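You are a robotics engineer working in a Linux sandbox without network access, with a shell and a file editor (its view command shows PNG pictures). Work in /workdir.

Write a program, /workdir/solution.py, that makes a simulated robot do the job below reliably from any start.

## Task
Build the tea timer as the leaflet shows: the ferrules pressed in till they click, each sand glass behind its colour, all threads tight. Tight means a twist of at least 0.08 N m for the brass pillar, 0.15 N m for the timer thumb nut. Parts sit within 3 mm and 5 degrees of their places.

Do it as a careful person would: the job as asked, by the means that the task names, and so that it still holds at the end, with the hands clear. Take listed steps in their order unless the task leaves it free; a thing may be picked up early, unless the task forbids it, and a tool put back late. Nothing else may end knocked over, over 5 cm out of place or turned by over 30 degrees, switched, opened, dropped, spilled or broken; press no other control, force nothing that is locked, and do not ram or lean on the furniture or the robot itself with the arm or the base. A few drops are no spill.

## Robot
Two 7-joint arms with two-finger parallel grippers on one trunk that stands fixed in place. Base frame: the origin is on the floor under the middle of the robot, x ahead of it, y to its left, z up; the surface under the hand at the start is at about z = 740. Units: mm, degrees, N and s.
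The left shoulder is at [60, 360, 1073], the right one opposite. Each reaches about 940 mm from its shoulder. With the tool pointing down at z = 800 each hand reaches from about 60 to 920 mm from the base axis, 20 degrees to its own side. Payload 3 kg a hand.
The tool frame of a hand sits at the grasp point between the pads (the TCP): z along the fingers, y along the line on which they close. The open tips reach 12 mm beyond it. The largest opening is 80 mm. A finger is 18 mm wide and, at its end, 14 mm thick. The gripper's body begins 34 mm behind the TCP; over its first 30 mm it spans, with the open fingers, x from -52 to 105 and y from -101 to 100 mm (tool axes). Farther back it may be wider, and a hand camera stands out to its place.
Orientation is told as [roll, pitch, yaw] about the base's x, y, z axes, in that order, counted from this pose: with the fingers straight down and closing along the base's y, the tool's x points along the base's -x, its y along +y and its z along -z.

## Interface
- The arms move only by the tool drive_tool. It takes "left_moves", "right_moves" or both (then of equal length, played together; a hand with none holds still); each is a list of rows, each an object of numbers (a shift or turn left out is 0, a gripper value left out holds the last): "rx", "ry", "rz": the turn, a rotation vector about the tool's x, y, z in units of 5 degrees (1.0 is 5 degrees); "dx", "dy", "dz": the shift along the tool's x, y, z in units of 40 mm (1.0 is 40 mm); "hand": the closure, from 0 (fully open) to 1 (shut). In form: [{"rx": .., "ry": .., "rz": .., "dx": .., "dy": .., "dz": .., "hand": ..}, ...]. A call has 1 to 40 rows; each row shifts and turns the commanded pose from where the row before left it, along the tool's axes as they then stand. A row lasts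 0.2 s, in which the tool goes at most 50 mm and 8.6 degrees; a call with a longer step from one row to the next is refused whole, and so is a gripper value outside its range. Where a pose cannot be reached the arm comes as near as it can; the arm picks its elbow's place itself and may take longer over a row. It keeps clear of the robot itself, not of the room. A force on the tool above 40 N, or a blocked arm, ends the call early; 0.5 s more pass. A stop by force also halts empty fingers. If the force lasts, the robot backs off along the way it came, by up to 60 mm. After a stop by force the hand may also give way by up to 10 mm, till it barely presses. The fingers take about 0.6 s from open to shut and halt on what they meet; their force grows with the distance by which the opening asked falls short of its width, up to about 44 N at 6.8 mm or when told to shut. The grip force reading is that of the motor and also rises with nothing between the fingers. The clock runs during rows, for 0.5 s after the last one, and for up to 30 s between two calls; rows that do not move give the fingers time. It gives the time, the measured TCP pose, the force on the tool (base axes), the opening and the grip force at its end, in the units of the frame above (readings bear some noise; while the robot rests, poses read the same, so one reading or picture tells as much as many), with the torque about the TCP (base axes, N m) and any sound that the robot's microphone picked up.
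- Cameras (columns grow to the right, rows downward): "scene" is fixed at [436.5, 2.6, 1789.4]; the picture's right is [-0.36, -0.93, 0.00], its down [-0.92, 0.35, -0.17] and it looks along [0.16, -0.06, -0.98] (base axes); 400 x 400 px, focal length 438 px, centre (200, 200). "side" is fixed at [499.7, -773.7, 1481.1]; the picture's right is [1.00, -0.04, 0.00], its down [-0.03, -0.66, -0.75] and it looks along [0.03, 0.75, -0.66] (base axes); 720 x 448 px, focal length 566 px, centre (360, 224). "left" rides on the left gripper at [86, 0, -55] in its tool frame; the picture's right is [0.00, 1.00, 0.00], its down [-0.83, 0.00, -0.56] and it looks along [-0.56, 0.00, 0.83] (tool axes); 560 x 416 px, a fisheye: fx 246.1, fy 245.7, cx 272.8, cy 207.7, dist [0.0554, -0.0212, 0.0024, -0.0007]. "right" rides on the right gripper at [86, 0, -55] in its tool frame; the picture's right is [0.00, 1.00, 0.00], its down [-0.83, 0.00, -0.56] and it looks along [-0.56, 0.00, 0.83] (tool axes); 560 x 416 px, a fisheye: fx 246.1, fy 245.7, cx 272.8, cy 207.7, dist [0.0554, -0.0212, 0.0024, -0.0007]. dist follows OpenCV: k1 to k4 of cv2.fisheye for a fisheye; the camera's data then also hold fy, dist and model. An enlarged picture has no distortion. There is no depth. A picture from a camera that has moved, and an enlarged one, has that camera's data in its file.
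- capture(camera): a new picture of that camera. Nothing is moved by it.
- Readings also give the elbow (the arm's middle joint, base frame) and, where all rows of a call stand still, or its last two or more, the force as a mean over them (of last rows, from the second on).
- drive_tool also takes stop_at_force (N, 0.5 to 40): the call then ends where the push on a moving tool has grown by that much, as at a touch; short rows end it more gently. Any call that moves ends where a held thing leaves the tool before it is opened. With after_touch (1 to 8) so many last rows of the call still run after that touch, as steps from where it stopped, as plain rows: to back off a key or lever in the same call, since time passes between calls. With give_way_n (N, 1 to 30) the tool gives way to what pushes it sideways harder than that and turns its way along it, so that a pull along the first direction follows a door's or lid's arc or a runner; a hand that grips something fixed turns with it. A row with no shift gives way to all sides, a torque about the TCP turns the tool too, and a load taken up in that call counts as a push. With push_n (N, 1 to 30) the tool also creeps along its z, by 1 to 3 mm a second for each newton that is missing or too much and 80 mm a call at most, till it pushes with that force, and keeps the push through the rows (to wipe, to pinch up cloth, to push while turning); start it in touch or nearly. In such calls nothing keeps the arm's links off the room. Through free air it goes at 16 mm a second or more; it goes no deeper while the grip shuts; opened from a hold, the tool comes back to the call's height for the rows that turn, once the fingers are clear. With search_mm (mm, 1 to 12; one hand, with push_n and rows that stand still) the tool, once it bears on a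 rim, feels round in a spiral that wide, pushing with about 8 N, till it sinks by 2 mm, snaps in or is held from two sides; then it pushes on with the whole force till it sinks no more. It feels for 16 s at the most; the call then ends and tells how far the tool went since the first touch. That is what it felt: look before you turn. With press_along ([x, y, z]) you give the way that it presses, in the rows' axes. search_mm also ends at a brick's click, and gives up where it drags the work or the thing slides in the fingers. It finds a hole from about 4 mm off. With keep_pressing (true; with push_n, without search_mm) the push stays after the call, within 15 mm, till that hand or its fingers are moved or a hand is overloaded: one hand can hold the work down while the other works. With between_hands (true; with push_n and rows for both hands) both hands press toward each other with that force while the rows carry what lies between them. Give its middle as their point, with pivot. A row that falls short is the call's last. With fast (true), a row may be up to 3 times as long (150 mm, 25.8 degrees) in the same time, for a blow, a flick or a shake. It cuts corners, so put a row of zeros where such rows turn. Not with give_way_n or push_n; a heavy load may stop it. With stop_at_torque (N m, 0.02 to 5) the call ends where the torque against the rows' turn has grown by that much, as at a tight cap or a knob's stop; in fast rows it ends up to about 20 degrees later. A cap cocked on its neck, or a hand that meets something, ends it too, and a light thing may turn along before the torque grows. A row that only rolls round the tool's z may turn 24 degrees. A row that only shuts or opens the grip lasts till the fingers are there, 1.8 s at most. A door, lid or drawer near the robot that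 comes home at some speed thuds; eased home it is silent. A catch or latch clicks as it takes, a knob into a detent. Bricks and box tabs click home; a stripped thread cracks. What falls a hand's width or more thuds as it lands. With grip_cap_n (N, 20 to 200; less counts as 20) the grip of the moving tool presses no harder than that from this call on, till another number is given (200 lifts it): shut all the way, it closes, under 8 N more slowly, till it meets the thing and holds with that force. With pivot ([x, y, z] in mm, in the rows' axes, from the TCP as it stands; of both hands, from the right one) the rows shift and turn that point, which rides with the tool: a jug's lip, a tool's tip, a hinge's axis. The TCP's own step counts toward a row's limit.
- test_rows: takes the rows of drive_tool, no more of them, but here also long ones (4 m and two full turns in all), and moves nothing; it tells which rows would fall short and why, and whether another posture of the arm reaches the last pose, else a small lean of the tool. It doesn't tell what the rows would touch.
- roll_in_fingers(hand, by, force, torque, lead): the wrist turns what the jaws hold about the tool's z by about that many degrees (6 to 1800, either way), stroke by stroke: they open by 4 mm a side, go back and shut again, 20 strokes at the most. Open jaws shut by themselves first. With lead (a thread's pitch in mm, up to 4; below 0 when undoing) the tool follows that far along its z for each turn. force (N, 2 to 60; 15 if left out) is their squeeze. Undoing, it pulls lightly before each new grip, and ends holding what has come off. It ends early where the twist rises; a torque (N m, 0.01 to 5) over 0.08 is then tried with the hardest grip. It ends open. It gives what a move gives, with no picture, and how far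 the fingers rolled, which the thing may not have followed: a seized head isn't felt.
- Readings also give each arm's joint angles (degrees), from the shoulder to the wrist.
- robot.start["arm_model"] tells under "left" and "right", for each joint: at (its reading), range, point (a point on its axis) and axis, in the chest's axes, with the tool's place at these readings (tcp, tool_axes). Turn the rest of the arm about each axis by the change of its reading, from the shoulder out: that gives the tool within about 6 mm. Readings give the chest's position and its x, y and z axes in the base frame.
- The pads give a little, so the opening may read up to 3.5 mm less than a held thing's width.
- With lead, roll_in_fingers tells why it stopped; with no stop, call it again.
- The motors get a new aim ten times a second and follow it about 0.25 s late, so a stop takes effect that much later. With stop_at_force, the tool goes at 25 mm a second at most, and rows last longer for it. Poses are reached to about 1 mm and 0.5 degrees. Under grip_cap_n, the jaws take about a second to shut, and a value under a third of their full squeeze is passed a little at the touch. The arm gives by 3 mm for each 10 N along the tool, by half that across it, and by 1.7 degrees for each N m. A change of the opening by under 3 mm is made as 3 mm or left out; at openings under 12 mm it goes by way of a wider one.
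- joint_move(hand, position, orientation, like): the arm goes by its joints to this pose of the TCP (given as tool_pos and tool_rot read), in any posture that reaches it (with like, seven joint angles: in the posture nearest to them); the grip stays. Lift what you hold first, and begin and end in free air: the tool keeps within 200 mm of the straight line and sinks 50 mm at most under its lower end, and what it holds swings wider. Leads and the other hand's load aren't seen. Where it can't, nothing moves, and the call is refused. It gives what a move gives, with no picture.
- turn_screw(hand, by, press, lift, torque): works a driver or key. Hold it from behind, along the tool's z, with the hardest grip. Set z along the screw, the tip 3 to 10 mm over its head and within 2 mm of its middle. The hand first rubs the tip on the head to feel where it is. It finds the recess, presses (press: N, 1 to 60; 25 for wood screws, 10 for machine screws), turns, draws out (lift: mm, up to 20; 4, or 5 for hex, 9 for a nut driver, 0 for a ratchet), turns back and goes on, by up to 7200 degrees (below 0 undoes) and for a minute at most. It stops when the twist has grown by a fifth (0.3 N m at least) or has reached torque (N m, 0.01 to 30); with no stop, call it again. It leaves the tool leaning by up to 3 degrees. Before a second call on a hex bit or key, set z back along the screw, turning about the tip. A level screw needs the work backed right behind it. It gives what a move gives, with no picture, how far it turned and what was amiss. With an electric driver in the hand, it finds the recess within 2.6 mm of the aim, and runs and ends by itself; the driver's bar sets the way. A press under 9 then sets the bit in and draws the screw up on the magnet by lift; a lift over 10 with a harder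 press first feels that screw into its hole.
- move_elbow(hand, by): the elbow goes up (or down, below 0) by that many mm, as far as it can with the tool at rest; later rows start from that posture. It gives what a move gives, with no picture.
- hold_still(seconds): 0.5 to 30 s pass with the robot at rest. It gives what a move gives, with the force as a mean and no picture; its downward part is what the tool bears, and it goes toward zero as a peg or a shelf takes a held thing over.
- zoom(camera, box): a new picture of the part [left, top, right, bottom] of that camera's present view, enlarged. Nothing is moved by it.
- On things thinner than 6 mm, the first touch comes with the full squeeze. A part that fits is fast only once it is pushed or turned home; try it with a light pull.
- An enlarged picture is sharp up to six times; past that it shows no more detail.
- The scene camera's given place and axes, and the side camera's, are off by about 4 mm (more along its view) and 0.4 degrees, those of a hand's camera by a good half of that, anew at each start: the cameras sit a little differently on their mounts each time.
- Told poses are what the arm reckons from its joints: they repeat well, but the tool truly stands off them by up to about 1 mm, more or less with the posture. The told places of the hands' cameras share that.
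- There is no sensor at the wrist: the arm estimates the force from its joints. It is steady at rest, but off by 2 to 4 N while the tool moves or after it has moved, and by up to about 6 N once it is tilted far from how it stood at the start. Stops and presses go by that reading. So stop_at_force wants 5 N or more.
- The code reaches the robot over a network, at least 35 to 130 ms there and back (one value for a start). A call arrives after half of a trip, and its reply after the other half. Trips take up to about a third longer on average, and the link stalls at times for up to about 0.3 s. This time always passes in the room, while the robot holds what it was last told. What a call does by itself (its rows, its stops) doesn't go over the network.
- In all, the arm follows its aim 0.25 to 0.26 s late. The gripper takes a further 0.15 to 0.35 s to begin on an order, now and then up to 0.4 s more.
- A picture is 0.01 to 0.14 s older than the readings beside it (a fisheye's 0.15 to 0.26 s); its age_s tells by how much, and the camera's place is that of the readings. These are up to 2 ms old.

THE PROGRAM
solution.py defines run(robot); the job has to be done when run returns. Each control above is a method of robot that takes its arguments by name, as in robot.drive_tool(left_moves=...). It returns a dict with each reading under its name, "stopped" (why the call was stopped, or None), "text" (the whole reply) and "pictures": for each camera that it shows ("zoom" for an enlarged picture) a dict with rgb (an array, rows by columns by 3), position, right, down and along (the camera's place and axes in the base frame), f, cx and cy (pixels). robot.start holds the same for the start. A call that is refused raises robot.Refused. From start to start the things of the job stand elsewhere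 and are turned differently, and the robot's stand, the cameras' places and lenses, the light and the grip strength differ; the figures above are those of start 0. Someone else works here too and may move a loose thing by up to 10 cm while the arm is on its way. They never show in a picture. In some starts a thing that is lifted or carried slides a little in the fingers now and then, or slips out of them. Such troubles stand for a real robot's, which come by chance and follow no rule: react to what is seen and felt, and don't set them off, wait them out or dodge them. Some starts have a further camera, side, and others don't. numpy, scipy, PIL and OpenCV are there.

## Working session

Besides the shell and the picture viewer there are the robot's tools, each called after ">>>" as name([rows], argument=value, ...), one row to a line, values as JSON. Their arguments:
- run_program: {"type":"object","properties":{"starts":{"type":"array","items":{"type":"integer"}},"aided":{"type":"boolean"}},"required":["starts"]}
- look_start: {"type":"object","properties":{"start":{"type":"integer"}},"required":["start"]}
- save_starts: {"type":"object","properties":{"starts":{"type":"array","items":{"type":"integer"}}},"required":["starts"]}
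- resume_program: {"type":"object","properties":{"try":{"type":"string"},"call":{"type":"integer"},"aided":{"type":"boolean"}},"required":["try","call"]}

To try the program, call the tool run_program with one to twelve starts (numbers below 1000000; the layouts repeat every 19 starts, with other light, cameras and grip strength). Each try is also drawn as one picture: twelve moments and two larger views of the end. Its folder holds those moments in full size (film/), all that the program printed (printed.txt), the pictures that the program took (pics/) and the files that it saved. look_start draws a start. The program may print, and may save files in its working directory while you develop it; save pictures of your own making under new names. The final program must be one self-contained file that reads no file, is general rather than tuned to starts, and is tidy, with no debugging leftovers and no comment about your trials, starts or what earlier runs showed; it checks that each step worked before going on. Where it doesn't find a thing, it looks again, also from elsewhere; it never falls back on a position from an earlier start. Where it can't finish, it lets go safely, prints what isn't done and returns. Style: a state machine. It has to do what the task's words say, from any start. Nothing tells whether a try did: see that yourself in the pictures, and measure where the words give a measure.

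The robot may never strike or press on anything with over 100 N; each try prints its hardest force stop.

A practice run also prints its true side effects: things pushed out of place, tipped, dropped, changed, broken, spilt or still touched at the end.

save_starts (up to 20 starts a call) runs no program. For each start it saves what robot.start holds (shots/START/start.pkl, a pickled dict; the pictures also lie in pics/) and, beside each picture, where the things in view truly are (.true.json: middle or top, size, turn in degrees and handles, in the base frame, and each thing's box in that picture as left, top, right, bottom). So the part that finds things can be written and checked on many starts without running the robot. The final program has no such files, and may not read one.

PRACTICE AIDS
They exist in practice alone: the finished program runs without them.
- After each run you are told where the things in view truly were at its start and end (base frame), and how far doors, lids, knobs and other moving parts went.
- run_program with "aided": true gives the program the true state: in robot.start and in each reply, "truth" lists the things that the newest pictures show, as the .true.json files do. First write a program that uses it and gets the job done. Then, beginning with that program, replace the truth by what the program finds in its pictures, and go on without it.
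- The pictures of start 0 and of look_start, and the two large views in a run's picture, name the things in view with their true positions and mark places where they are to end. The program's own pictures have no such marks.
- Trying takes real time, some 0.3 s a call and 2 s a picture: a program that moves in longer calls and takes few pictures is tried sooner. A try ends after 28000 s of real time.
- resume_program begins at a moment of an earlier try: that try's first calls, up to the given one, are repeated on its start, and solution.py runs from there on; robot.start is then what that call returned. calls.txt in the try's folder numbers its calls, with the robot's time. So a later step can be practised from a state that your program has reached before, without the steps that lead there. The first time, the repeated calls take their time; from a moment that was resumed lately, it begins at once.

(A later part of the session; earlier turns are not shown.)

```bash
cd /workdir; cat src/c_kit.py
```

```text
# ---------------------------------------------------------------- the kit

def ring(radius, step=30.0):
    return radius * about_z(np.arange(0, 360, step))[:, :, 0]


def surface(size, low, high, at=(0.0, 0.0)):
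    """Points on an upright cylinder (size = radius) or on the top of a box (half sides)."""
    if np.isscalar(size):
        levels = np.linspace(low, high, 2 + int(high - low) // 12)
        points = (ring(size) + np.multiply.outer(levels, UP)[:, None]).reshape(-1, 3)
    else:
        points = grid(*[np.linspace(-s, s, 2 + int(s / 5.5)) for s in size], [high])
    return points + [*at, 0.0]


@dataclass
class Kind:
    solids: list            # how it looks as it is laid out
    points: np.ndarray      # the room that it takes
    count: int = 1
    rest: float = TABLE     # the height of its origin as it is laid out
    period: float = 0.0     # the turn after which it looks the same; 0 if it is round
    grip: float = 0.0       # the height above its foot at which it is held; 0 if it is not a part
    width: float = 0.0      # its width there
    squeeze: float = 200.0  # the most that the fingers may press it with
    whole: list = None      # how it looks in the open, if that differs
    held: list = None       # how it looks in the hand, if that differs
    sunk: list = None       # how it looks in its slot, if that differs
    core: np.ndarray = None  # points that lie well inside its material
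    bore: tuple = None      # the height of its hollow end, the hollow's radius and the rim's
    stand: str = None       # what it is laid out on, if not on the table
    likely: float = 0.42    # the least contrast at which it counts as seen from above

    def __post_init__(self):
        self.whole = self.whole or self.solids
        self.held = self.held or self.whole
        self.sunk = self.sunk or self.solids
        self.height = self.points[:, 2].max()
        self.slender = self.height > 50
        self.range = max(30, self.height / 2)  # how far from where it is thought to be a stray one is sought


def sand_glass(colour):
    cap = Solid(colour, 9.8, 69.8, 88.7)
    return Kind([cap], surface(10, 0, 90), rest=746, grip=82, width=19.6, squeeze=20, stand="holder",
                whole=[cap, Solid(colour, 9.8, 1.3, 20.2)],
                held=[cap, Solid(colour, 9.8, 1.3, 20.2, edges="low sides")],
                core=grid([0.0], [0.0], [7, 14, 76, 83]))


SLOT_LINE = 6.0
DOTS = [Solid(colour, 9, 22, 22, (u, -25))
        for colour, u in (("green", -37), ("yellow", 0), ("red", 37))]
DOT_PLACES = np.array([dot.middle for dot in DOTS])
STUDS = np.array([[-78, SLOT_LINE, 0.0], [78, SLOT_LINE, 0.0]])
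NUT_SKIRT = Solid("brass", 7.5, 0.3, 3, edges="low")

# In the order in which they are looked for: the plainest first.
KINDS = {
    "base": Kind(DOTS + [Solid("slate", (98, 40), 1, 22)],
                 np.vstack([surface((98, 40), 0, 22)] + [surface(3, 22, 32, s[:2]) for s in STUDS]),
                 period=360),
    "bar": Kind([Solid("walnut", (94.6, 18), 1, 14)], surface((95, 18), 0, 15),
                period=180, grip=13, width=35.8, core=grid([-86, -45, 45, 86], [-8.0, 8.0], [7.5])),
    "pillar": Kind([Solid("brass", 6.55, 20, 60, edges="sides"),
                    Solid("brass", 9, 0.5, 12, edges="low"),
                    Solid("brass", 9, 76, 82, edges="high"),
                    Solid("brass", 8.5, 75, 81, edges="sides"),
                    Solid("brass", 2.85, 92, 107, edges="high sides")],
                   np.vstack([surface(9, 0, 82), surface(3, 82, 108)]),
                   count=2, rest=750, grip=81, width=17.5, stand="board", likely=0.4,
                   core=grid([0.0], [0.0], [6, 22, 60, 78])),
    "ferrule": Kind([Solid("brass", 13, 0, 18, edges="low high"),
                     Solid("brass", 12.6, 1, 17, edges="sides")],
                    surface(13.5, 0, 18), count=3, grip=20.5, width=26,
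                    sunk=[Solid("brass", 13, 0, 18, edges="high"),
                          Solid("brass", 12.6, 8, 17, edges="sides")],
                    core=surface(7, 9, 9)[:12:3], bore=(18, 10.5, 12)),
    "green glass": sand_glass("green"),
    "red glass": sand_glass("red"),
    "yellow glass": sand_glass("yellow"),
    "nut": Kind([Solid("brass", 10.7, 5, 16.2)], surface(11, 0, 17), count=2, grip=16, width=21.2,
                whole=[Solid("brass", 10.7, 5, 16.2), NUT_SKIRT],
                held=[Solid("brass", 10.7, 5, 16.2, edges="high"), NUT_SKIRT],
                core=surface(6, 10, 10)[:12:3], bore=(0, 2.6, 5.8)),
    "board": Kind([Solid("beech", (70, 35), 0, 10)], surface((70, 35), 0, 14), period=180, likely=0.3),
    "holder": Kind([Solid("beech", (85, 30), 0, 24)], surface((85, 30), 0, 24), period=180, likely=0.3),
    "leaflet": Kind([Solid("paper", (164, 210), 0, 0.5)],
                    grid(np.arange(-164, 165, 14.0), np.arange(-230, 231, 14.0), [8.0]), rest=873, likely=0.25),
}
LEAFLET_LEAN = 54.0


@dataclass(eq=False)
class Thing:
    name: str
    place: np.ndarray
    axes: np.ndarray
    unsure: bool = False    # it may lie anyhow, and wants a look from all round
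    examined: bool = False  # its pose comes from such a look

    @property
    def kind(self):
        return KINDS[self.name]

    @property
    def yaw(self):
        return heading(self.axes[:, 0])

    @property
    def lean(self):
        return math.degrees(math.acos(np.clip(self.axes[2, 2], -1, 1)))

    @property
    def fallen(self):
        return bool(self.kind.grip) and not self.kind.period and self.lean > 20

    @property
    def middle(self):
        return self.to_room(self.kind.height / 2 * UP)

    def to_room(self, points):
        return points @ self.axes.T + self.place

    def points(self):
        return self.to_room(self.kind.points)

    def turned_over(self):
        """The same thing with its ends swapped, and its thickest piece where it was."""
        span = 2 * self.kind.whole[0].middle[2] if self.kind.bore else self.kind.height
        return Thing(self.name, self.to_room(span * UP), self.axes * [-1, 1, -1])

    def contains(self, points):
        """Which of the points lie in it, or too near it to be the middle of another part."""
        local, body = (points - self.place) @ self.axes, self.kind.solids[-1]
        if np.isscalar(body.size):
            inside = np.hypot(local[:, 0], local[:, 1]) < self.kind.width / 2 + 4
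            return inside & (local[:, 2] > -4) & (local[:, 2] < self.kind.height + (4 if self.fallen else 14))
        inside = (np.abs(local[:, :2]) < body.size).all(1)
        return inside & (local[:, 2] > -20) & (local[:, 2] < (20 if self.name == "leaflet" else body.high))


@dataclass(eq=False)
class Step:
    """One part to be fitted. The heights are those of the part's foot."""
    name: str
    along: float         # its slot's place along the base
    entry: float         # where it meets the rim or the stud's tip
    landed: float        # where it rests once it has been put in
    home: float          # where it ends
    torque: float = 0.0  # the twist that it is screwed to
    done: bool = False

    def on(self, base, height=None):
        slot = base.to_room(np.array([self.along, SLOT_LINE, 0.0]))
        return Thing(self.name, at_height(slot, self.home if height is None else height), base.axes)


def leaflet_steps():
    ends = STUDS[:, 0]
    return ([Step("pillar", u, 772, 766, 762, torque=0.16) for u in ends]
            + [Step("ferrule", dot.at[0], 762, 756.5, 755) for dot in DOTS]
            + [Step(dot.material + " glass", dot.at[0], 773, 759, 759) for dot in DOTS]
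            + [Step("bar", 0, 870, 844, 844)]
            + [Step("nut", u, 870, 865, 859, torque=0.25) for u in ends])


# ---------------------------------------------------------------- finding things

def laid_out(views, name):
    """Likely poses of things of one kind that stand as they were laid out, best first."""
    kind = KINDS[name]
    if name == "leaflet":
        spots = grid(np.arange(760, 1150, 10.0), np.arange(-400, 400, 20.0), [kind.rest])
        poses = about_z(np.arange(-32, 33, 4.0)) @ turn([0, -LEAFLET_LEAN, 0])
        return search(views, kind.solids, spots, poses, 1, 0, margin=10)
    pitch = 7.0 if kind.period == 180 else 3.5
    spots = grid(*[np.arange(low, high, pitch) for low, high in WORK_AREA.T], [kind.rest])
    poses = about_z(np.arange(0, kind.period or 1, 6.0))
    if kind.period:
        found = search(views, kind.solids, spots, poses, 3, 70, margin=5.0)
    else:
        found = search(views, kind.solids, spots, poses, kind.count + 6, 18)
    doubt = [5, 5, 0, 0, 0, 4 if kind.period else 0]
    return [fit(views, kind.solids, place, axes, doubt, 6)[:2] + (score,) for place, axes, score in found]


def attitudes(kind):
    """The axes in which a fallen part may have come to rest."""
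    if kind.period:
        leans = [(lean, 30) for lean in range(-40, 41, 10)]
    else:
        leans = [(lean, 1 + int(35 * math.sin(math.radians(lean)))) for lean in range(0, 181, 15)]
    return np.concatenate([about_z(np.arange(count) * (kind.period or 360) / count) @ turn([0, lean, 0])
                           for lean, count in leans])


def lying_anyhow(views, name, spots, poses, others, spacing, margin):
    """Likely poses of a part that lies on one of the spots, clear of the others; best first."""
    kind, key = KINDS[name], KINDS[name].whole[0]
    spots = np.vstack([some[likeness(views, key.material, some, 2) > 0.55]
                       for some in np.array_split(spots, 1 + len(spots) // 50000)])
    for thing in others:
        spots = spots[~thing.contains(spots)]
    places, axes = [np.zeros((0, 3))], [np.zeros((0, 3, 3))]
    for pose in poses:
        tried = spots - pose @ key.middle
        tried = tried[tried[:, 2] + (kind.points @ pose[2]).min() > TABLE - 6]
        tried = tried[likeness(views, key.material, tried[:, None] + kind.core @ pose.T, 2).mean(1) > 0.6]
        places.append(tried)
        axes.append(np.broadcast_to(pose, (len(tried), 3, 3)))
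    places, axes = np.concatenate(places), np.concatenate(axes)
    some = np.random.default_rng(0).permutation(len(places))[:12000]
    return best_poses(views, kind.whole, places[some], axes[some], 8, spacing, margin)


def stand_under(name, things):
    """The board or the holder, from the row of parts on it, if they all still stand there; as `laid_out` gives it."""
    row = np.array([thing.place for thing in things if thing.kind.stand == name and not thing.examined])
    if len(row) < sum(kind.count for kind in KINDS.values() if kind.stand == name):
        return []
    span = max((a - b for a, b in itertools.combinations(row, 2)), key=np.linalg.norm)
    return [(at_height(row.mean(0), TABLE), about_z(heading(span)), 1.0)] if np.linalg.norm(span) < 125 else []


def find_things(views, wanted, known, fitted, shunned):
    """Up to wanted[name] things of each kind, at the places of the `known` ones if they are still there.

    `fitted(base)` gives the parts that are on the base; `shunned` are spots at which nothing was found.
    """
    things = []

    def missing(name):
        return wanted[name] > sum(thing.name == name for thing in things)

    def taken():
        return things + [part for thing in things if thing.name == "base" for part in fitted(thing)]

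    def trust(place, score):
        return score - 0.15 * sum(apart(place, spot) < 20 for spot in shunned)

    def free(name, place):
        rivals = [t for t in taken() if t.name != KINDS[name].stand and t.kind.stand != name]
        return all(np.linalg.norm((t.points() - place)[:, :2], axis=1).min() > 14 for t in rivals)

    nudges = grid([-3, 0, 3], [-3, 0, 3], [0.0])
    for thing in known:
        if missing(thing.name) and thing.name != "leaflet":
            score = contrast(views, thing.kind.solids, thing.place + nudges, thing.axes, (3.5,)).max()
            if thing.unsure or score > thing.kind.likely:
                things.append(thing)
    for name, kind in KINDS.items():
        if missing(name):
            stand = name in ("board", "holder") and stand_under(name, things)
            for place, axes, score in stand or laid_out(views, name):
                if missing(name) and trust(place, score) > kind.likely and free(name, place):
                    things.append(Thing(name, place, axes))
    things += [thing for thing in known if missing(thing.name) and not thing.kind.grip and thing.name != "base"]
    for thing in things:
        if known and thing not in known and thing.kind.grip and not thing.kind.period:
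            thing.unsure = not any(t.name == thing.kind.stand and t.contains(thing.place[None] - 3 * UP) for t in things)
    for name, kind in KINDS.items():
        if kind.grip and missing(name):
            pitch = 7.0 if kind.period else 5.0
            spots = grid(*[np.arange(low, high, pitch) for low, high in WORK_AREA.T], np.arange(747, 885, pitch))
            found = lying_anyhow(views, name, spots, np.eye(3)[None] if kind.bore else attitudes(kind), taken(), 25, 4.0)
            place, axes, score = max(found, key=lambda f: trust(f[0], f[2]), default=(UP, None, 0))
            if trust(place, score) > 0.15:
                things.append(Thing(name, place, axes, unsure=True))
    return things


def base_seen(view, guess):
    """The base as the view shows it near `guess`, by its dots; or None."""
    place, axes, score = max((fit([view], DOTS, guess.place, guess.axes, [5, 5, 0, 0, 0, 3], reach)
                              for reach in (3, 9)), key=lambda result: result[2])
    return Thing("base", place, axes) if score > 0.35 else None


def glasses_seen(view, base):
    """Whether the view shows the glasses' caps where they are if the base has not been moved."""
    caps = [contrast([view], step.on(base).kind.solids, step.on(base).place[None], base.axes, (3.0,))[0]
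            for step in leaflet_steps() if step.name.endswith("glass")]
    return sorted(caps)[1] > 0.2


def standing_seen(view, guess):
    """The loose part as the view shows it near `guess`; or None."""
    kind, turns = guess.kind, bool(guess.kind.period)
    if guess.examined:
        place, axes, score = fit([view], kind.whole, guess.place, guess.axes, [1, 1, 0.5, 0, 0, turns], 3)
        return Thing(guess.name, place, axes, examined=True) if score > 0.25 else None
    steps = np.arange(-16, 17, 2.0)
    poses = about_z(np.arange(-8, 9, 2.0) if turns else np.zeros(1)) @ guess.axes
    for place, axes, _ in search([view], kind.solids, guess.place + grid(steps, steps, [0.0]), poses, 1, 0, 2.0):
        place, axes, score = fit([view], kind.solids, place, axes, [3, 3, 0.7, 0, 0, 2 * turns], 3)
        if score > 0.4:
            return Thing(guess.name, place, axes)
    return None


def held_seen(view, guess):
    """The part in the hand as its camera shows it, slid and swung as it may be; or None."""
    kind, (tcp, tool, _) = guess.kind, view.hand
    spin = 0.5 * bool(kind.period)
    kept = fit([view], kind.held, guess.place, guess.axes, [1, 0.6, 1, 0.5, 2, spin], 3, tool, kind.grip)
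    slides = grid(np.arange(-6, 7, 2.0), np.arange(-6, 15, 2.0), np.arange(-30, 31, 3.0))
    swings = turn(np.multiply.outer(slides[:, 2], tool[:, 1]))
    places = tcp + swings @ (guess.place - tcp) + slides[:, :2] @ tool.T[[0, 2]]
    best = np.argmax(contrast([view], kind.held, places, swings @ guess.axes, (1.0, 2.5)))
    slid = fit([view], kind.held, places[best], swings[best] @ guess.axes, [2, 0.6, 2, 0.5, 3, spin], 3, tool, kind.grip)
    place, axes, score = slid if slid[2] > kept[2] + 0.08 else kept
    return Thing(guess.name, place, axes) if score > 0.3 else None


def sunk_seen(view, step, base):
    """The part in the step's slot, at the height at which the view shows it; or None."""
    kind = KINDS[step.name]
    doubt = [0.4, 0.4, 4, 0.5, 0.5, 0.3 * bool(kind.period)]
    place, axes, score = max((fit([view], kind.sunk, step.on(base, height).place, base.axes, doubt, 3)
                              for height in np.arange(step.home, step.entry + 4, 4.0)),
                             key=lambda result: result[2])
    return Thing(step.name, place, axes) if score > 0.35 else None


def hollow_end(views, thing):
    """Above 0 if the views show the part's hollow at the end where it should be; below 0 if at the other.

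    Brass that mirrors brass looks redder than the rim round it.
    """
    height, radius, rim = thing.kind.bore
    hollow = np.vstack([ring(radius * share, 10) for share in (0.25, 0.5, 0.75)])
    evidence = 0.0
    for view, end in itertools.product(views, (0.0, thing.kind.height)):
        facing = unit(view.eye - thing.to_room(end * UP)) @ thing.axes[:, 2] * (1 if end else -1)
        inner, outer = (thing.to_room(points + end * UP) for points in (hollow, ring(rim, 10)))
        if facing > 0.3 and likeness([view], "brass", outer).mean() > 0.5:
            inner, outer = (view.tones_at(points)[:, 2] for points in (inner, outer))
            redder = np.clip(np.percentile(inner, 80) - np.median(outer), 0, 0.16) - 0.08
            evidence += facing * redder * (1 if end == height else -1)
    return evidence


def sand_end(views, thing):
    """Above 0 if the views show a glass's sand, which is tinted like its caps, next to its foot."""
    evidence = 0.0
    for view in views:
        if abs(unit(view.eye - thing.middle) @ thing.axes[:, 2]) < 0.5:
            cap, low, high = (np.median(view.tones_at(thing.to_room(surface(2, z - 2, z + 2))), 0)[1:]
                              for z in (10, 27, 63))
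            evidence += (low - high) @ unit(cap - high)
    return evidence


def upside_down(views, thing):
    """Whether a fitted outline has the part's ends mixed up."""
    if thing.name == "pillar":
        return False
    evidence = hollow_end(views, thing) if thing.kind.bore else sand_end(views, thing) if thing.kind.slender else 0
    return evidence < 0 if evidence else thing.lean > 90


def examine_views(views, guess, others):
    """The part that close views from all round show near `guess`, in whatever pose; or None."""
    def fitted(name, place, axes, reach):
        kind = KINDS[name]
        doubt = [3, 3, 3, 10, 10, 5 * bool(kind.period)]
        place, axes, score = fit(views, kind.whole, place, axes, doubt, reach, axes, kind.height / 2)
        thing = Thing(name, place, axes)
        return score * (not any(other.contains(thing.middle[None]) for other in others)), thing

    steps = np.arange(-guess.kind.range, guess.kind.range + 1, 3.0)
    spots, fits = guess.middle + grid(steps, steps, steps), []
    for name in [name for name, kind in KINDS.items() if kind.bore] if guess.kind.bore else [guess.name]:
        found = lying_anyhow(views, name, spots, attitudes(KINDS[name]), others, 3, 2.5)
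        fits += [fitted(name, place, axes, 5) for place, axes, _ in found + [(guess.place, guess.axes, 0)]]
    score, best = max(fits, key=lambda result: result[0])
    if score < 0.35:
        return None
    if upside_down(views, best):
        best = best.turned_over()
        best = fitted(best.name, best.place, best.axes, 2)[1]
    middle = best.middle
    if not best.kind.period:
        best.axes = turn(best.lean * (best.lean > 5) * unit(np.cross(UP, best.axes[:, 2]) + 1e-9))
    best.place = middle - best.kind.height / 2 * best.axes[:, 2]
    clearance = best.points()[:, 2].min() - TABLE
    best.place[2] -= clearance * (clearance < 3)
    best.examined = True
    return best


def calibrate(views, base):
    """Finds a hand camera's mounting error from views of the base's dots.

    Returns the mount, the base and the remaining error in mm.
    """
    marks = []
    for view in views:
        place, axes, _ = fit([view], DOTS, base.place, base.axes, [6, 6, 0, 0, 0, 4], 9)
        for dot in DOTS:
            spot, _, score = fit([view], [dot], place, axes, [3, 3, 0, 0, 0, 0], 2)
            if score > 0.4:
                marks.append((view, dot.middle, view.project(spot + axes @ dot.middle)))

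    def moved(x):
        return Thing("base", base.place + [x[6], x[7], 0], about_z(x[8]) @ base.axes)

    def errors(x):
        result, shifted = [], moved(x)
        for view, local, pixel in marks:
            spot = shifted.to_room(local)
            miss = view.remount(x[:6]).project(spot) - pixel
            result += list(miss * np.linalg.norm(spot - view.eye) / view.f)
        return np.r_[result, x[:3] * 0.12, x[3:6] * 1.2]

    if len(marks) < 2 * len(views):
        return None, base, math.inf
    x = least_squares(errors, np.zeros(9), loss="soft_l1", f_scale=0.3).x
    return x[:6], moved(x), math.sqrt(np.mean(errors(x)[:-6] ** 2))
```

```bash
cd /workdir; cat src/d_arm.py src/e_plan.py
```

```text
# ---------------------------------------------------------------- the arms

CLEAR_HEIGHT = 915.0  # at this height of the TCP, the upright hand passes over everything


class Trouble(Exception):
    """A step did not go as planned."""


def tool_axes(angles):
    return Rotation.from_euler("xyz", angles, degrees=True).as_matrix() @ TOOL_DOWN


def tool_angles(axes, yaw):
    """Roll, pitch and yaw of the tool, with the yaw counted on from the given one."""
    angles = Rotation.from_matrix(axes @ TOOL_DOWN).as_euler("xyz", degrees=True)
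    angles[2] = yaw + wrap(angles[2] - yaw)
    return angles


def rows_between(start, end, step, swing):
    """Rows from one pose (place and angles) to another, of at most `step` mm and `swing` degrees."""
    count = max(1, math.ceil(np.linalg.norm(end[0] - start[0]) / step),
                math.ceil(np.abs(end[1] - start[1]).sum() / swing))
    path = zip(np.linspace(start[0], end[0], count + 1), tool_axes(np.linspace(start[1], end[1], count + 1)))
    values = [np.r_[(p1 - p0) @ r0 / 40, turn_vector(r0.T @ r1) / 5] for (p0, r0), (p1, r1) in itertools.pairwise(path)]
    return [dict(zip(("dx", "dy", "dz", "rx", "ry", "rz"), row.tolist())) for row in values]


def closure(opening):
    return 1 - min(opening, 80) / 80


class Arm:
    """One arm with its gripper and camera. Each move is reckoned from the measured pose."""

    def __init__(self, robot, side):
        self.robot, self.side = robot, side
        self.sign = 1 if side == "left" else -1
        start = robot.start
        self.shoulder = (np.array(start["chest position"])
                         + np.array(start["arm_model"][side]["point"][1]) @ np.array(start["chest axes"]))
        self.mount, self.calibrated, self.white = np.zeros(6), False, None
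        self.clicks, self.shut = 0, False
        self.read(start)
        self.aim, self.aim_angles = self.place, self.angles
        self.lens = Camera(start["pictures"][side])
        self.lens.eye = (self.lens.eye - self.place) @ self.axes
        self.lens.axes = self.lens.axes @ self.axes

    def read(self, reply):
        self.place = np.array(reply[self.side + "_tool_pos"], float)
        self.axes = tool_axes(reply[self.side + "_tool_rot"])
        wrist = reply[self.side + "_joint angles"][6]
        self.angles = tool_angles(self.axes, heading(self.place - self.shoulder) + self.sign * wrist)
        self.gap = reply[self.side + "_finger_gap"]
        self.clicks += sum(line.startswith("heard") and ("snap" in line or "click" in line)
                           for line in reply["text"].splitlines())
        return reply

    @property
    def holds(self):
        return self.shut and self.gap > 3

    def drive(self, rows, **options):
        """Plays rows; returns why they were stopped, or None."""
        for first in range(0, len(rows), 40):
            reply = self.robot.drive_tool(**{self.side + "_moves": rows[first:first + 40]}, **options)
            stopped = self.read(reply)["stopped"]
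            if stopped and "left the tool" in stopped:
                raise Trouble(f"the part slipped out of the {self.side} hand")
            if stopped:
                return stopped
        return None

    def move(self, place, angles=None, step=35.0, opening=None, **options):
        """Goes in a straight line; returns why it was stopped, or None."""
        self.aim = np.array(place, float)
        self.aim_angles = self.aim_angles if angles is None else np.array(angles, float)
        rows = rows_between((self.place, self.angles), (self.aim, self.aim_angles), step, 8)
        if opening is not None:
            rows[0]["hand"], self.shut = closure(opening), False
        return self.drive(rows, **options)

    def go(self, place, angles=None, **options):
        """A move through free air, which has to arrive."""
        for _ in range(2):
            stopped = self.move(place, angles, **options)
            if stopped:
                raise Trouble(f"the {self.side} arm was stopped: {stopped}")
            if np.linalg.norm(self.place - place) < 5:
                return
        raise Trouble(f"the {self.side} arm did not arrive")

    def rise(self, height, step=35.0):
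        """Goes straight up to a height, if it is lower."""
        if self.place[2] < height - 3:
            self.go(at_height(self.place, height), self.angles, step=step)

    def travel(self, place, angles, opening=None):
        """Goes up to the height of `place` first, then across."""
        self.rise(place[2])
        self.go(place, angles, opening=opening)

    def lower(self, place, angles=None):
        """A move near other things, which ends at a touch."""
        if self.move(place, angles, step=5, stop_at_force=9):
            self.go(place, angles, step=3, stop_at_force=7)

    def feel_down(self, height, force=6.0, step=1.5):
        """Sinks slowly to a height; returns whether something stopped it."""
        return bool(self.move(at_height(self.aim, height), step=step, stop_at_force=force))

    def reaches(self, *poses):
        """Whether the arm can go through these poses (place and angles) from where it is."""
        path = itertools.pairwise([(self.place, self.angles), *poses])
        rows = [row for start, end in path for row in rows_between(start, end, 200, 45)]
        return "every row is in reach" in self.robot.test_rows(**{self.side + "_moves": rows})["text"]

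    def fingers(self, opening, squeeze=200.0):
        self.shut = opening == 0
        self.drive([{"hand": closure(opening)}, {}], grip_cap_n=squeeze)

    def roll(self, angle, torque):
        """Screws by strokes; returns how far the fingers rolled, and whether the twist was reached."""
        reply = self.read(self.robot.roll_in_fingers(hand=self.side, by=angle, force=20, torque=torque,
                                                     lead=math.copysign(1, angle)))
        self.shut, self.aim, self.aim_angles = False, self.place, self.angles
        return reply["fingers rolled"], "torque asked" in (reply["stopped"] or "")

    def look(self, points=None, margin=0.0):
        """The hand camera's whole picture, or an enlarged one of these points."""
        self.drive([{}])
        if points is None:
            picture = self.robot.capture(camera=self.side)["pictures"][self.side]
        else:
            local = (points - self.place) @ self.axes
            pixels = self.lens.project(local)
            extra = (margin * self.lens.f[0] / np.linalg.norm(local - self.lens.eye, axis=1))[:, None]
            low, high = (pixels - extra).min(0), (pixels + extra).max(0)
            half = np.clip((high - low).max() / 2, 46, self.lens.size.min() / 2 - 1)
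            middle = np.clip((low + high) / 2, half + 0.5, self.lens.size - half - 0.5)
            box = np.r_[middle - half, middle + half].tolist()
            picture = self.robot.zoom(camera=self.side, box=box)["pictures"]["zoom"]
        view = View(picture, self.white, (self.place, self.axes, self.gap)).remount(self.mount)
        self.white = view.white
        return view

    def look_round(self, points, margin, tour, stand_off=0.0):
        """Looks at the points from each height and wrist angle of the tour."""
        middle, views = points.mean(0), []
        for height, wrist in tour:
            yaw = heading(middle - self.shoulder) + self.sign * wrist
            out = (middle - stand_off * about_z(yaw)[:, 0] - self.shoulder) * [1, 1, 0]
            spot = self.shoulder + unit(out) * np.clip(np.linalg.norm(out), 350, 750)
            angles = [0, 0, heading(out) + self.sign * np.clip(self.sign * (yaw - heading(out)), -185, 100)]
            self.travel(at_height(spot, max(height, CLEAR_HEIGHT)), angles, opening=80)
            if height < CLEAR_HEIGHT:
                self.lower(at_height(spot, height))
            views.append(self.look(points, margin))
        return views

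    def park(self):
        self.rise(CLEAR_HEIGHT + 30)
        self.go([420, 520 * self.sign, 1030], [0, 0, 0])


# ---------------------------------------------------------------- planning

LEAST_REACH, EASY_REACH, FULL_REACH = 235.0, 665.0, 702.0  # from the shoulder to the wrist
BASE_REACH = 840.0   # an arm works on the base only if that stands this near to its shoulder
FINGER_PLAY = 14.0   # how much wider than a part the fingers open round it
TIP_ROOM = 17.5      # the least height of a tilted hand's TCP above what the part lies on
LOOK_RISE = 75.0     # how far above its grip a standing part is looked at
HOVER = 15.0         # how far above its slot a held part waits while the base is looked at
CARRY_HEIGHT = 903.0  # the hand and what it holds travel above this
SOCKET_GRIP = 60.5   # the opening at which the fingertips fit into the outer sockets
TIGHT_SPOT = 30.0    # a cost above this calls for another way
BY_WAY_OF_TABLE = 200.0  # the cost of a grasp with which a part can only be moved, not fitted


def hand_boxes(opening):
    """The hand as boxes (low and high corner) in the tool's axes."""
    boxes = [[(-52, -16, -82), (-30, 16, -45)], [(72, -14, -86), (112, 14, -48)],
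             [(28, -5, -100), (80, 5, -68)], [(-48, -48, -260), (48, 48, -110)]]
    for x, low, high in ((20, -50, -34), (24, -70, -50), (29, -115, -70)):
        boxes.append([(-x, -102, low), (x, 102, high)])
    y = opening / 2
    for width, low, high in ((14, -22, 12), (25, -34, -22)):
        boxes += [[(-9, y, low), (9, y + width, high)], [(-9, -y - width, low), (9, -y, high)]]
    return np.array(boxes, float)


def hand_depth(axes, opening):
    """How far the hand reaches below its TCP."""
    return -(hand_boxes(opening) * axes[..., None, None, 2, :]).min(-2).sum(-1).min(-1)


def cloud(things):
    return np.vstack([np.zeros((0, 3))] + [thing.points() for thing in things])


def crowding(places, axes, opening, obstacles):
    """For each pose of the hand, a cost of being near things; infinite for touching them."""
    spread = 150 + np.ptp(places, axis=0).max() + 130 * np.abs(axes[:, :2, 2]).max()
    near = obstacles[np.linalg.norm((obstacles - places.mean(0))[:, :2], axis=1) < spread]
    local = (near[near[:, 2] > places[:, 2].min() - 60] - places[:, None]) @ axes
    cost = np.where(places[:, 2] - hand_depth(axes, opening) < TABLE + 0.5, np.inf, 0.0)
    for low, high in hand_boxes(opening):
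        outside = np.maximum(np.abs(local - (low + high) / 2) - (high - low) / 2, 0)
        gap = np.sqrt((outside ** 2).sum(-1).min(-1, initial=1e4))
        cost += np.where(gap < 2.0, np.inf, 12 * np.exp(-gap / 4))
    return cost


def straining(arm, places, axes, yaws):
    """For each pose, a cost of being near the arm's limits; infinite for being beyond them."""
    out = places - arm.shoulder
    x, y, z = np.einsum("nij,ni->jn", axes, out)
    distance = np.hypot(z - 207, np.hypot(x, y) - 88)
    roughly = yaws - np.degrees(np.arctan2(out[:, 1], out[:, 0]))
    wrist = arm.sign * (roughly + wrap(np.degrees(np.arctan2(-y, -x)) - roughly))
    allowed = (distance < FULL_REACH) & (distance > LEAST_REACH) & (wrist > -192) & (wrist < 102)
    return np.where(allowed, np.maximum(distance - EASY_REACH, 0) / 8 + np.abs(wrist + 20) / 300, np.inf)


def hiding(places, axes, targets, obstacles):
    """For each pose of the hand, a cost of the targets that its camera cannot see."""
    eyes, count = places + axes @ [86.0, 0.0, -55.0], 0
    for target in targets:
        near = obstacles - target
        near = near[(near[:, 2] > 3) & (np.linalg.norm(near, axis=1) < 220)]
        along = unit(eyes - target) @ near.T
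        count = count + ((along > 0) & ((near ** 2).sum(1) - along ** 2 < 10.0 ** 2)).any(1)
    return 1.5 * count ** 2


@dataclass
class Hold:
    """How a part sits in a hand: its foot and its axes, in the tool's axes."""
    foot: np.ndarray
    axes: np.ndarray

    @classmethod
    def planned(cls, kind, tilt=0.0, shift=0.0):
        level = tool_axes([0, -tilt, 0])
        return cls(-np.array([shift, 0, kind.grip]) @ level, level.T)

    def poses(self, thing, yaws):
        """The tool's places and axes that hold the part as `thing` stands, at about these yaws."""
        spin = yaws - thing.yaw
        if thing.kind.period:
            spin = spin - wrap(spin, thing.kind.period)
        axes = thing.axes @ about_z(spin) @ self.axes.T
        return thing.place - axes @ self.foot, axes

    def pose(self, thing, yaw):
        place, axes = self.poses(thing, yaw)
        return place, tool_angles(axes, yaw)


@dataclass
class Plan:
    """An arm's pose and opening for taking hold of a thing, and the hold that comes of it."""
    cost: float
    arm: Arm
    thing: Thing
    hold: Hold
    place: np.ndarray
    angles: np.ndarray
    opening: float

    def follow(self, thing):
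        """Moves the grasp to where the thing has turned out to be."""
        self.thing.place, self.thing.axes = thing.place, thing.axes
        self.place, self.angles = self.hold.pose(thing, self.angles[2])


def plan_hold(arm, hold, thing, others, looks=(), play=FINGER_PLAY):
    """The best way for an arm to hold `thing` where it stands; its cost is infinite if there is none.

    Each of the `looks` is a rise of the hand, points to be seen from there, and further things in the way.
    """
    period, opening, obstacles = thing.kind.period, thing.kind.width + play, cloud(others)
    yaws = thing.yaw + (np.arange(-3, 4) * period if period else np.arange(-460, 461, 5.0))
    places, axes = hold.poses(thing, yaws)
    cost = straining(arm, places, axes, yaws)
    able = np.isfinite(cost)
    if able.any():
        cost[able] += crowding(places[able], axes[able], opening, obstacles)
        for rise, sights, screens in looks:
            cost[able] += hiding(places[able] + rise * UP, axes[able], sights, np.vstack([obstacles, cloud(screens)]))
    return Plan(cost.min(), arm, thing, hold, *hold.pose(thing, yaws[cost.argmin()]), opening)


def plan_slot(arm, hold, step, base, others):
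    """The best way to hold a part in its slot, with the dots in view on the way down."""
    looks = [(height - step.landed, base.to_room(DOT_PLACES), [step.on(base, height)] * (step.name != "bar"))
             for height in (CARRY_HEIGHT, step.entry + HOVER)]
    plan = plan_hold(arm, hold, step.on(base, step.landed), others, looks)
    plan.cost += 0 if apart(arm.shoulder, base.place) < BASE_REACH else math.inf
    return plan


def cheapest(plans):
    return min((plan for plan in plans if plan.cost < math.inf), key=lambda plan: plan.cost, default=None)


def plan_transfer(arms, step, base, loose, fitted):
    """The best part, arm and grasp for a step, or None. The tool tilts only if it has to."""
    parts, plans = [thing for thing in loose if thing.name == step.name], []
    parts = [thing for thing in parts if thing.examined] or parts  # a stray one may be in the way
    for play, tilt in itertools.product((FINGER_PLAY, 7), (0, 12, -12, 22, -22, 32, -32)):
        for thing, arm in itertools.product(parts, arms):
            others = [t for t in loose if t is not thing] + [base] + fitted
            for shift in (0, 25, -25, 50, -50) if thing.kind.period else (0,):
                hold = Hold.planned(thing.kind, tilt, shift)
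                plan = plan_hold(arm, hold, thing, others, [(LOOK_RISE, thing.middle[None], [])], play)
                plan.cost += abs(tilt) / 4 + abs(shift) / 8 + 2 * (FINGER_PLAY - play)
                if plan.cost < min((p.cost for p in plans), default=math.inf):
                    plan.cost += min(plan_slot(arm, hold, step, base, others).cost, BY_WAY_OF_TABLE)
                    plans.append(plan)
        if plans and cheapest(plans).cost < TIGHT_SPOT:
            break
    return cheapest(plans)


def plan_visit(arms, step, base, others):
    """The best way to work on a part in its slot from straight above, or None; earlier arms come first."""
    part = step.on(base, step.landed)
    sights = np.vstack([base.to_room(DOT_PLACES), part.to_room(part.kind.height * UP)])
    plans = [plan_hold(arm, Hold.planned(part.kind), part, others, [(LOOK_RISE, sights, [part])])
             for arm in arms if apart(arm.shoulder, base.place) < BASE_REACH]
    for rank, plan in enumerate(plans):
        plan.cost += 1.5 * rank
    return cheapest(plans)


def rescue_ways(thing):
    """Yaw and tilt of a hand that takes a fallen part, and the swing that then rights it, or none."""
    along, lean = heading(thing.axes[:, 2]), thing.lean
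    all_round = np.arange(0, 360, 15.0)
    if thing.kind.slender:
        swing, yaws = min(lean, 100), (along, along + 180)
        ways = [(along, more - swing / 2, swing) for more in (0, -5, 5)]
    else:
        swing, yaws = min(lean, 74), along + all_round
        ways = [way for yaw in (all_round if lean > 170 else [along])
                for way in ((yaw, -swing * 50 / 74, swing), (yaw + 180, swing * 24 / 74, -swing))]
    return ways + [(yaw, tilt, 0) for yaw in yaws for tilt in (0, -20, 20)]


def plan_rescues(arms, thing, others):
    """Ways to right a fallen part, or else to bring it into the open; best first.

    The hold of each tells how the part is to be set down.
    """
    kind, obstacles, plans = thing.kind, cloud(others), []
    body = thing.points() - thing.middle
    for (yaw, tilt, swing), higher in itertools.product(rescue_ways(thing), (0, 3, 6)):
        axes, stance = tool_axes([0, -tilt, yaw]), tool_axes([0, -tilt - swing, yaw])
        below = (body @ axes @ stance.T)[:, 2].min()
        before, after = TIP_ROOM + body[:, 2].min() + higher, TIP_ROOM + below
        cos, sin = math.cos(math.radians(swing)), math.sin(math.radians(swing))
        offset = (kind.grip - kind.height / 2) * thing.axes[:, 2] * (kind.slender and swing != 0)
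        offset[2] = max(offset[2], before, after * cos)
        if swing and not kind.slender:
            offset += max(after - offset[2] * cos, 0) / sin * about_z(yaw)[:, 0]
        place, yaws = thing.middle + offset, wrap(yaw) + np.array([-360, 0, 360])
        opening = kind.width + FINGER_PLAY if swing or kind.slender else 42
        cost = crowding(place[None], axes[None], opening, obstacles)[0] + 4 * higher
        cost += 0 if swing else 60 + abs(tilt) / 4 + abs(wrap(yaw - heading(thing.axes[:, 2]), 180)) / 10
        hold = Hold(below * stance[2] - offset @ axes, stance.T @ about_z(yaw))
        for arm in arms:
            strain = straining(arm, np.tile(place, (3, 1)), np.tile(axes, (3, 1, 1)), yaws)
            angles = np.array([0, -tilt, yaws[strain.argmin()]])
            plans.append(Plan(cost + strain.min() + apart(arm.shoulder, place) / 100,
                              arm, thing, hold, place, angles, opening))
    return sorted((plan for plan in plans if plan.cost < math.inf), key=lambda plan: plan.cost)


def plan_rests(arms, arm, hold, name, others):
    """Ways to set a held part down on the open table, within easy reach of both arms; best first.

    With each comes a height above the table down to which the hand is sure to stay clear.
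    """
    kind, obstacles = KINDS[name], cloud(others)[:, :2]
    options = []
    for x, y, yaw in grid(np.arange(420, 701, 20.0), np.arange(-340, 341, 20.0), np.arange(0, kind.period or 1, 30.0)):
        thing = Thing(name, np.array([x, y, TABLE]), about_z(yaw), unsure=True)
        line = thing.to_room(np.outer((-1, -0.5, 0, 0.5, 1), [kind.points[:, 0].max(), 0, 0]))[:, None, :2]
        room = np.linalg.norm(obstacles - line, axis=-1).min()
        near, far = apart(arm.shoulder, thing.place), max(apart(a.shoulder, thing.place) for a in arms)
        if room > 35:
            options.append((max(abs(near - 520) - 60, 0) / 3 + max(far - 700, 0) / 4 - min(room, 110), thing))
    for spare, (_, thing) in itertools.product((3, 12, 30), sorted(options, key=lambda option: option[0])[:40]):
        plan = plan_hold(arm, hold, Thing(name, thing.place + spare * UP, thing.axes), others)
        if plan.cost < TIGHT_SPOT:
            plan.thing, plan.place = thing, plan.place - spare * UP
            yield plan, spare


def can_build(arms, steps, base, loose):
    """Whether every step has room and reach, with the base standing there."""
    loose, fitted = [thing for thing in loose if not thing.unsure], []
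    for step in steps:
        if not plan_visit(arms, step, base, loose + [base] + fitted):
            return False
        if any(thing.name == step.name for thing in loose):
            plan = plan_transfer(arms, step, base, loose, fitted)
            if plan is None or plan.cost > TIGHT_SPOT + 8:
                return False
            loose.remove(plan.thing)
        fitted.append(step.on(base))
    return True


def plan_base_move(arms, steps, base, loose):
    """The nearest place for the base at which the timer can be built.

    Returns the arm, its yaw, the base at its new place and how high to lift it; or None.
    """
    obstacles = cloud(loose)
    moves = grid(np.arange(-240, 100, 12.0), np.arange(-204, 205, 12.0), np.arange(-90, 91, 10.0))
    studs = STUDS @ about_z(base.yaw + moves[:, 2]).transpose(0, 2, 1) + (base.place + moves * [1, 1, 0])[:, None]
    reach = np.min([np.linalg.norm((studs - arm.shoulder)[..., :2], axis=-1) for arm in arms], axis=0)
    moves = moves[reach.max(1) < 765]
    moves = moves[np.argsort(np.hypot(moves[:, 0], moves[:, 1]) + 2 * np.abs(moves[:, 2]))]

    def moved(move):
        return Thing("base", base.place + [move[0], move[1], 0], about_z(move[2]) @ base.axes)

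    def top_under(thing, margin):
        local = np.abs((obstacles - thing.place) @ thing.axes)
        return obstacles[(local[:, :2] < np.add((98, 40), margin)).all(1), 2].max(initial=TABLE)

    options = []
    for move in (m for m in moves if top_under(moved(m), 14) == TABLE):
        way = [moved(move * share) for share in np.linspace(0, 1, 9)]
        lift = max(top_under(thing, 5) for thing in way[1:]) - TABLE + 6
        places = np.array([thing.to_room(np.array([0, SLOT_LINE, 27.0])) for thing in way])
        for arm, side in itertools.product(arms, (-270, -90, 90, 270)) if lift < 32 else ():
            yaws = base.yaw + side + np.linspace(0, move[2], 9)
            axes = about_z(yaws) @ TOOL_DOWN
            cost = straining(arm, places, axes, yaws).max()
            if cost < math.inf:
                cost += crowding(places, axes, SOCKET_GRIP, obstacles).max()
                cost += math.hypot(*move[:2]) + 2 * abs(move[2]) + 40 * (lift > 6)
            if cost < math.inf:
                options.append((cost, arm, yaws[0], way[-1], lift))
        if len(options) > 400:
            break
    tried = []
    for _, arm, yaw, goal, lift in sorted(options, key=lambda option: option[0]):
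        if len(tried) < 12 and all(np.abs(goal.to_room(STUDS) - studs).max() > 20 for studs in tried):
            if can_build(arms, steps, goal, loose):
                return arm, yaw, goal, lift
            tried.append(goal.to_room(STUDS))
    return None
```

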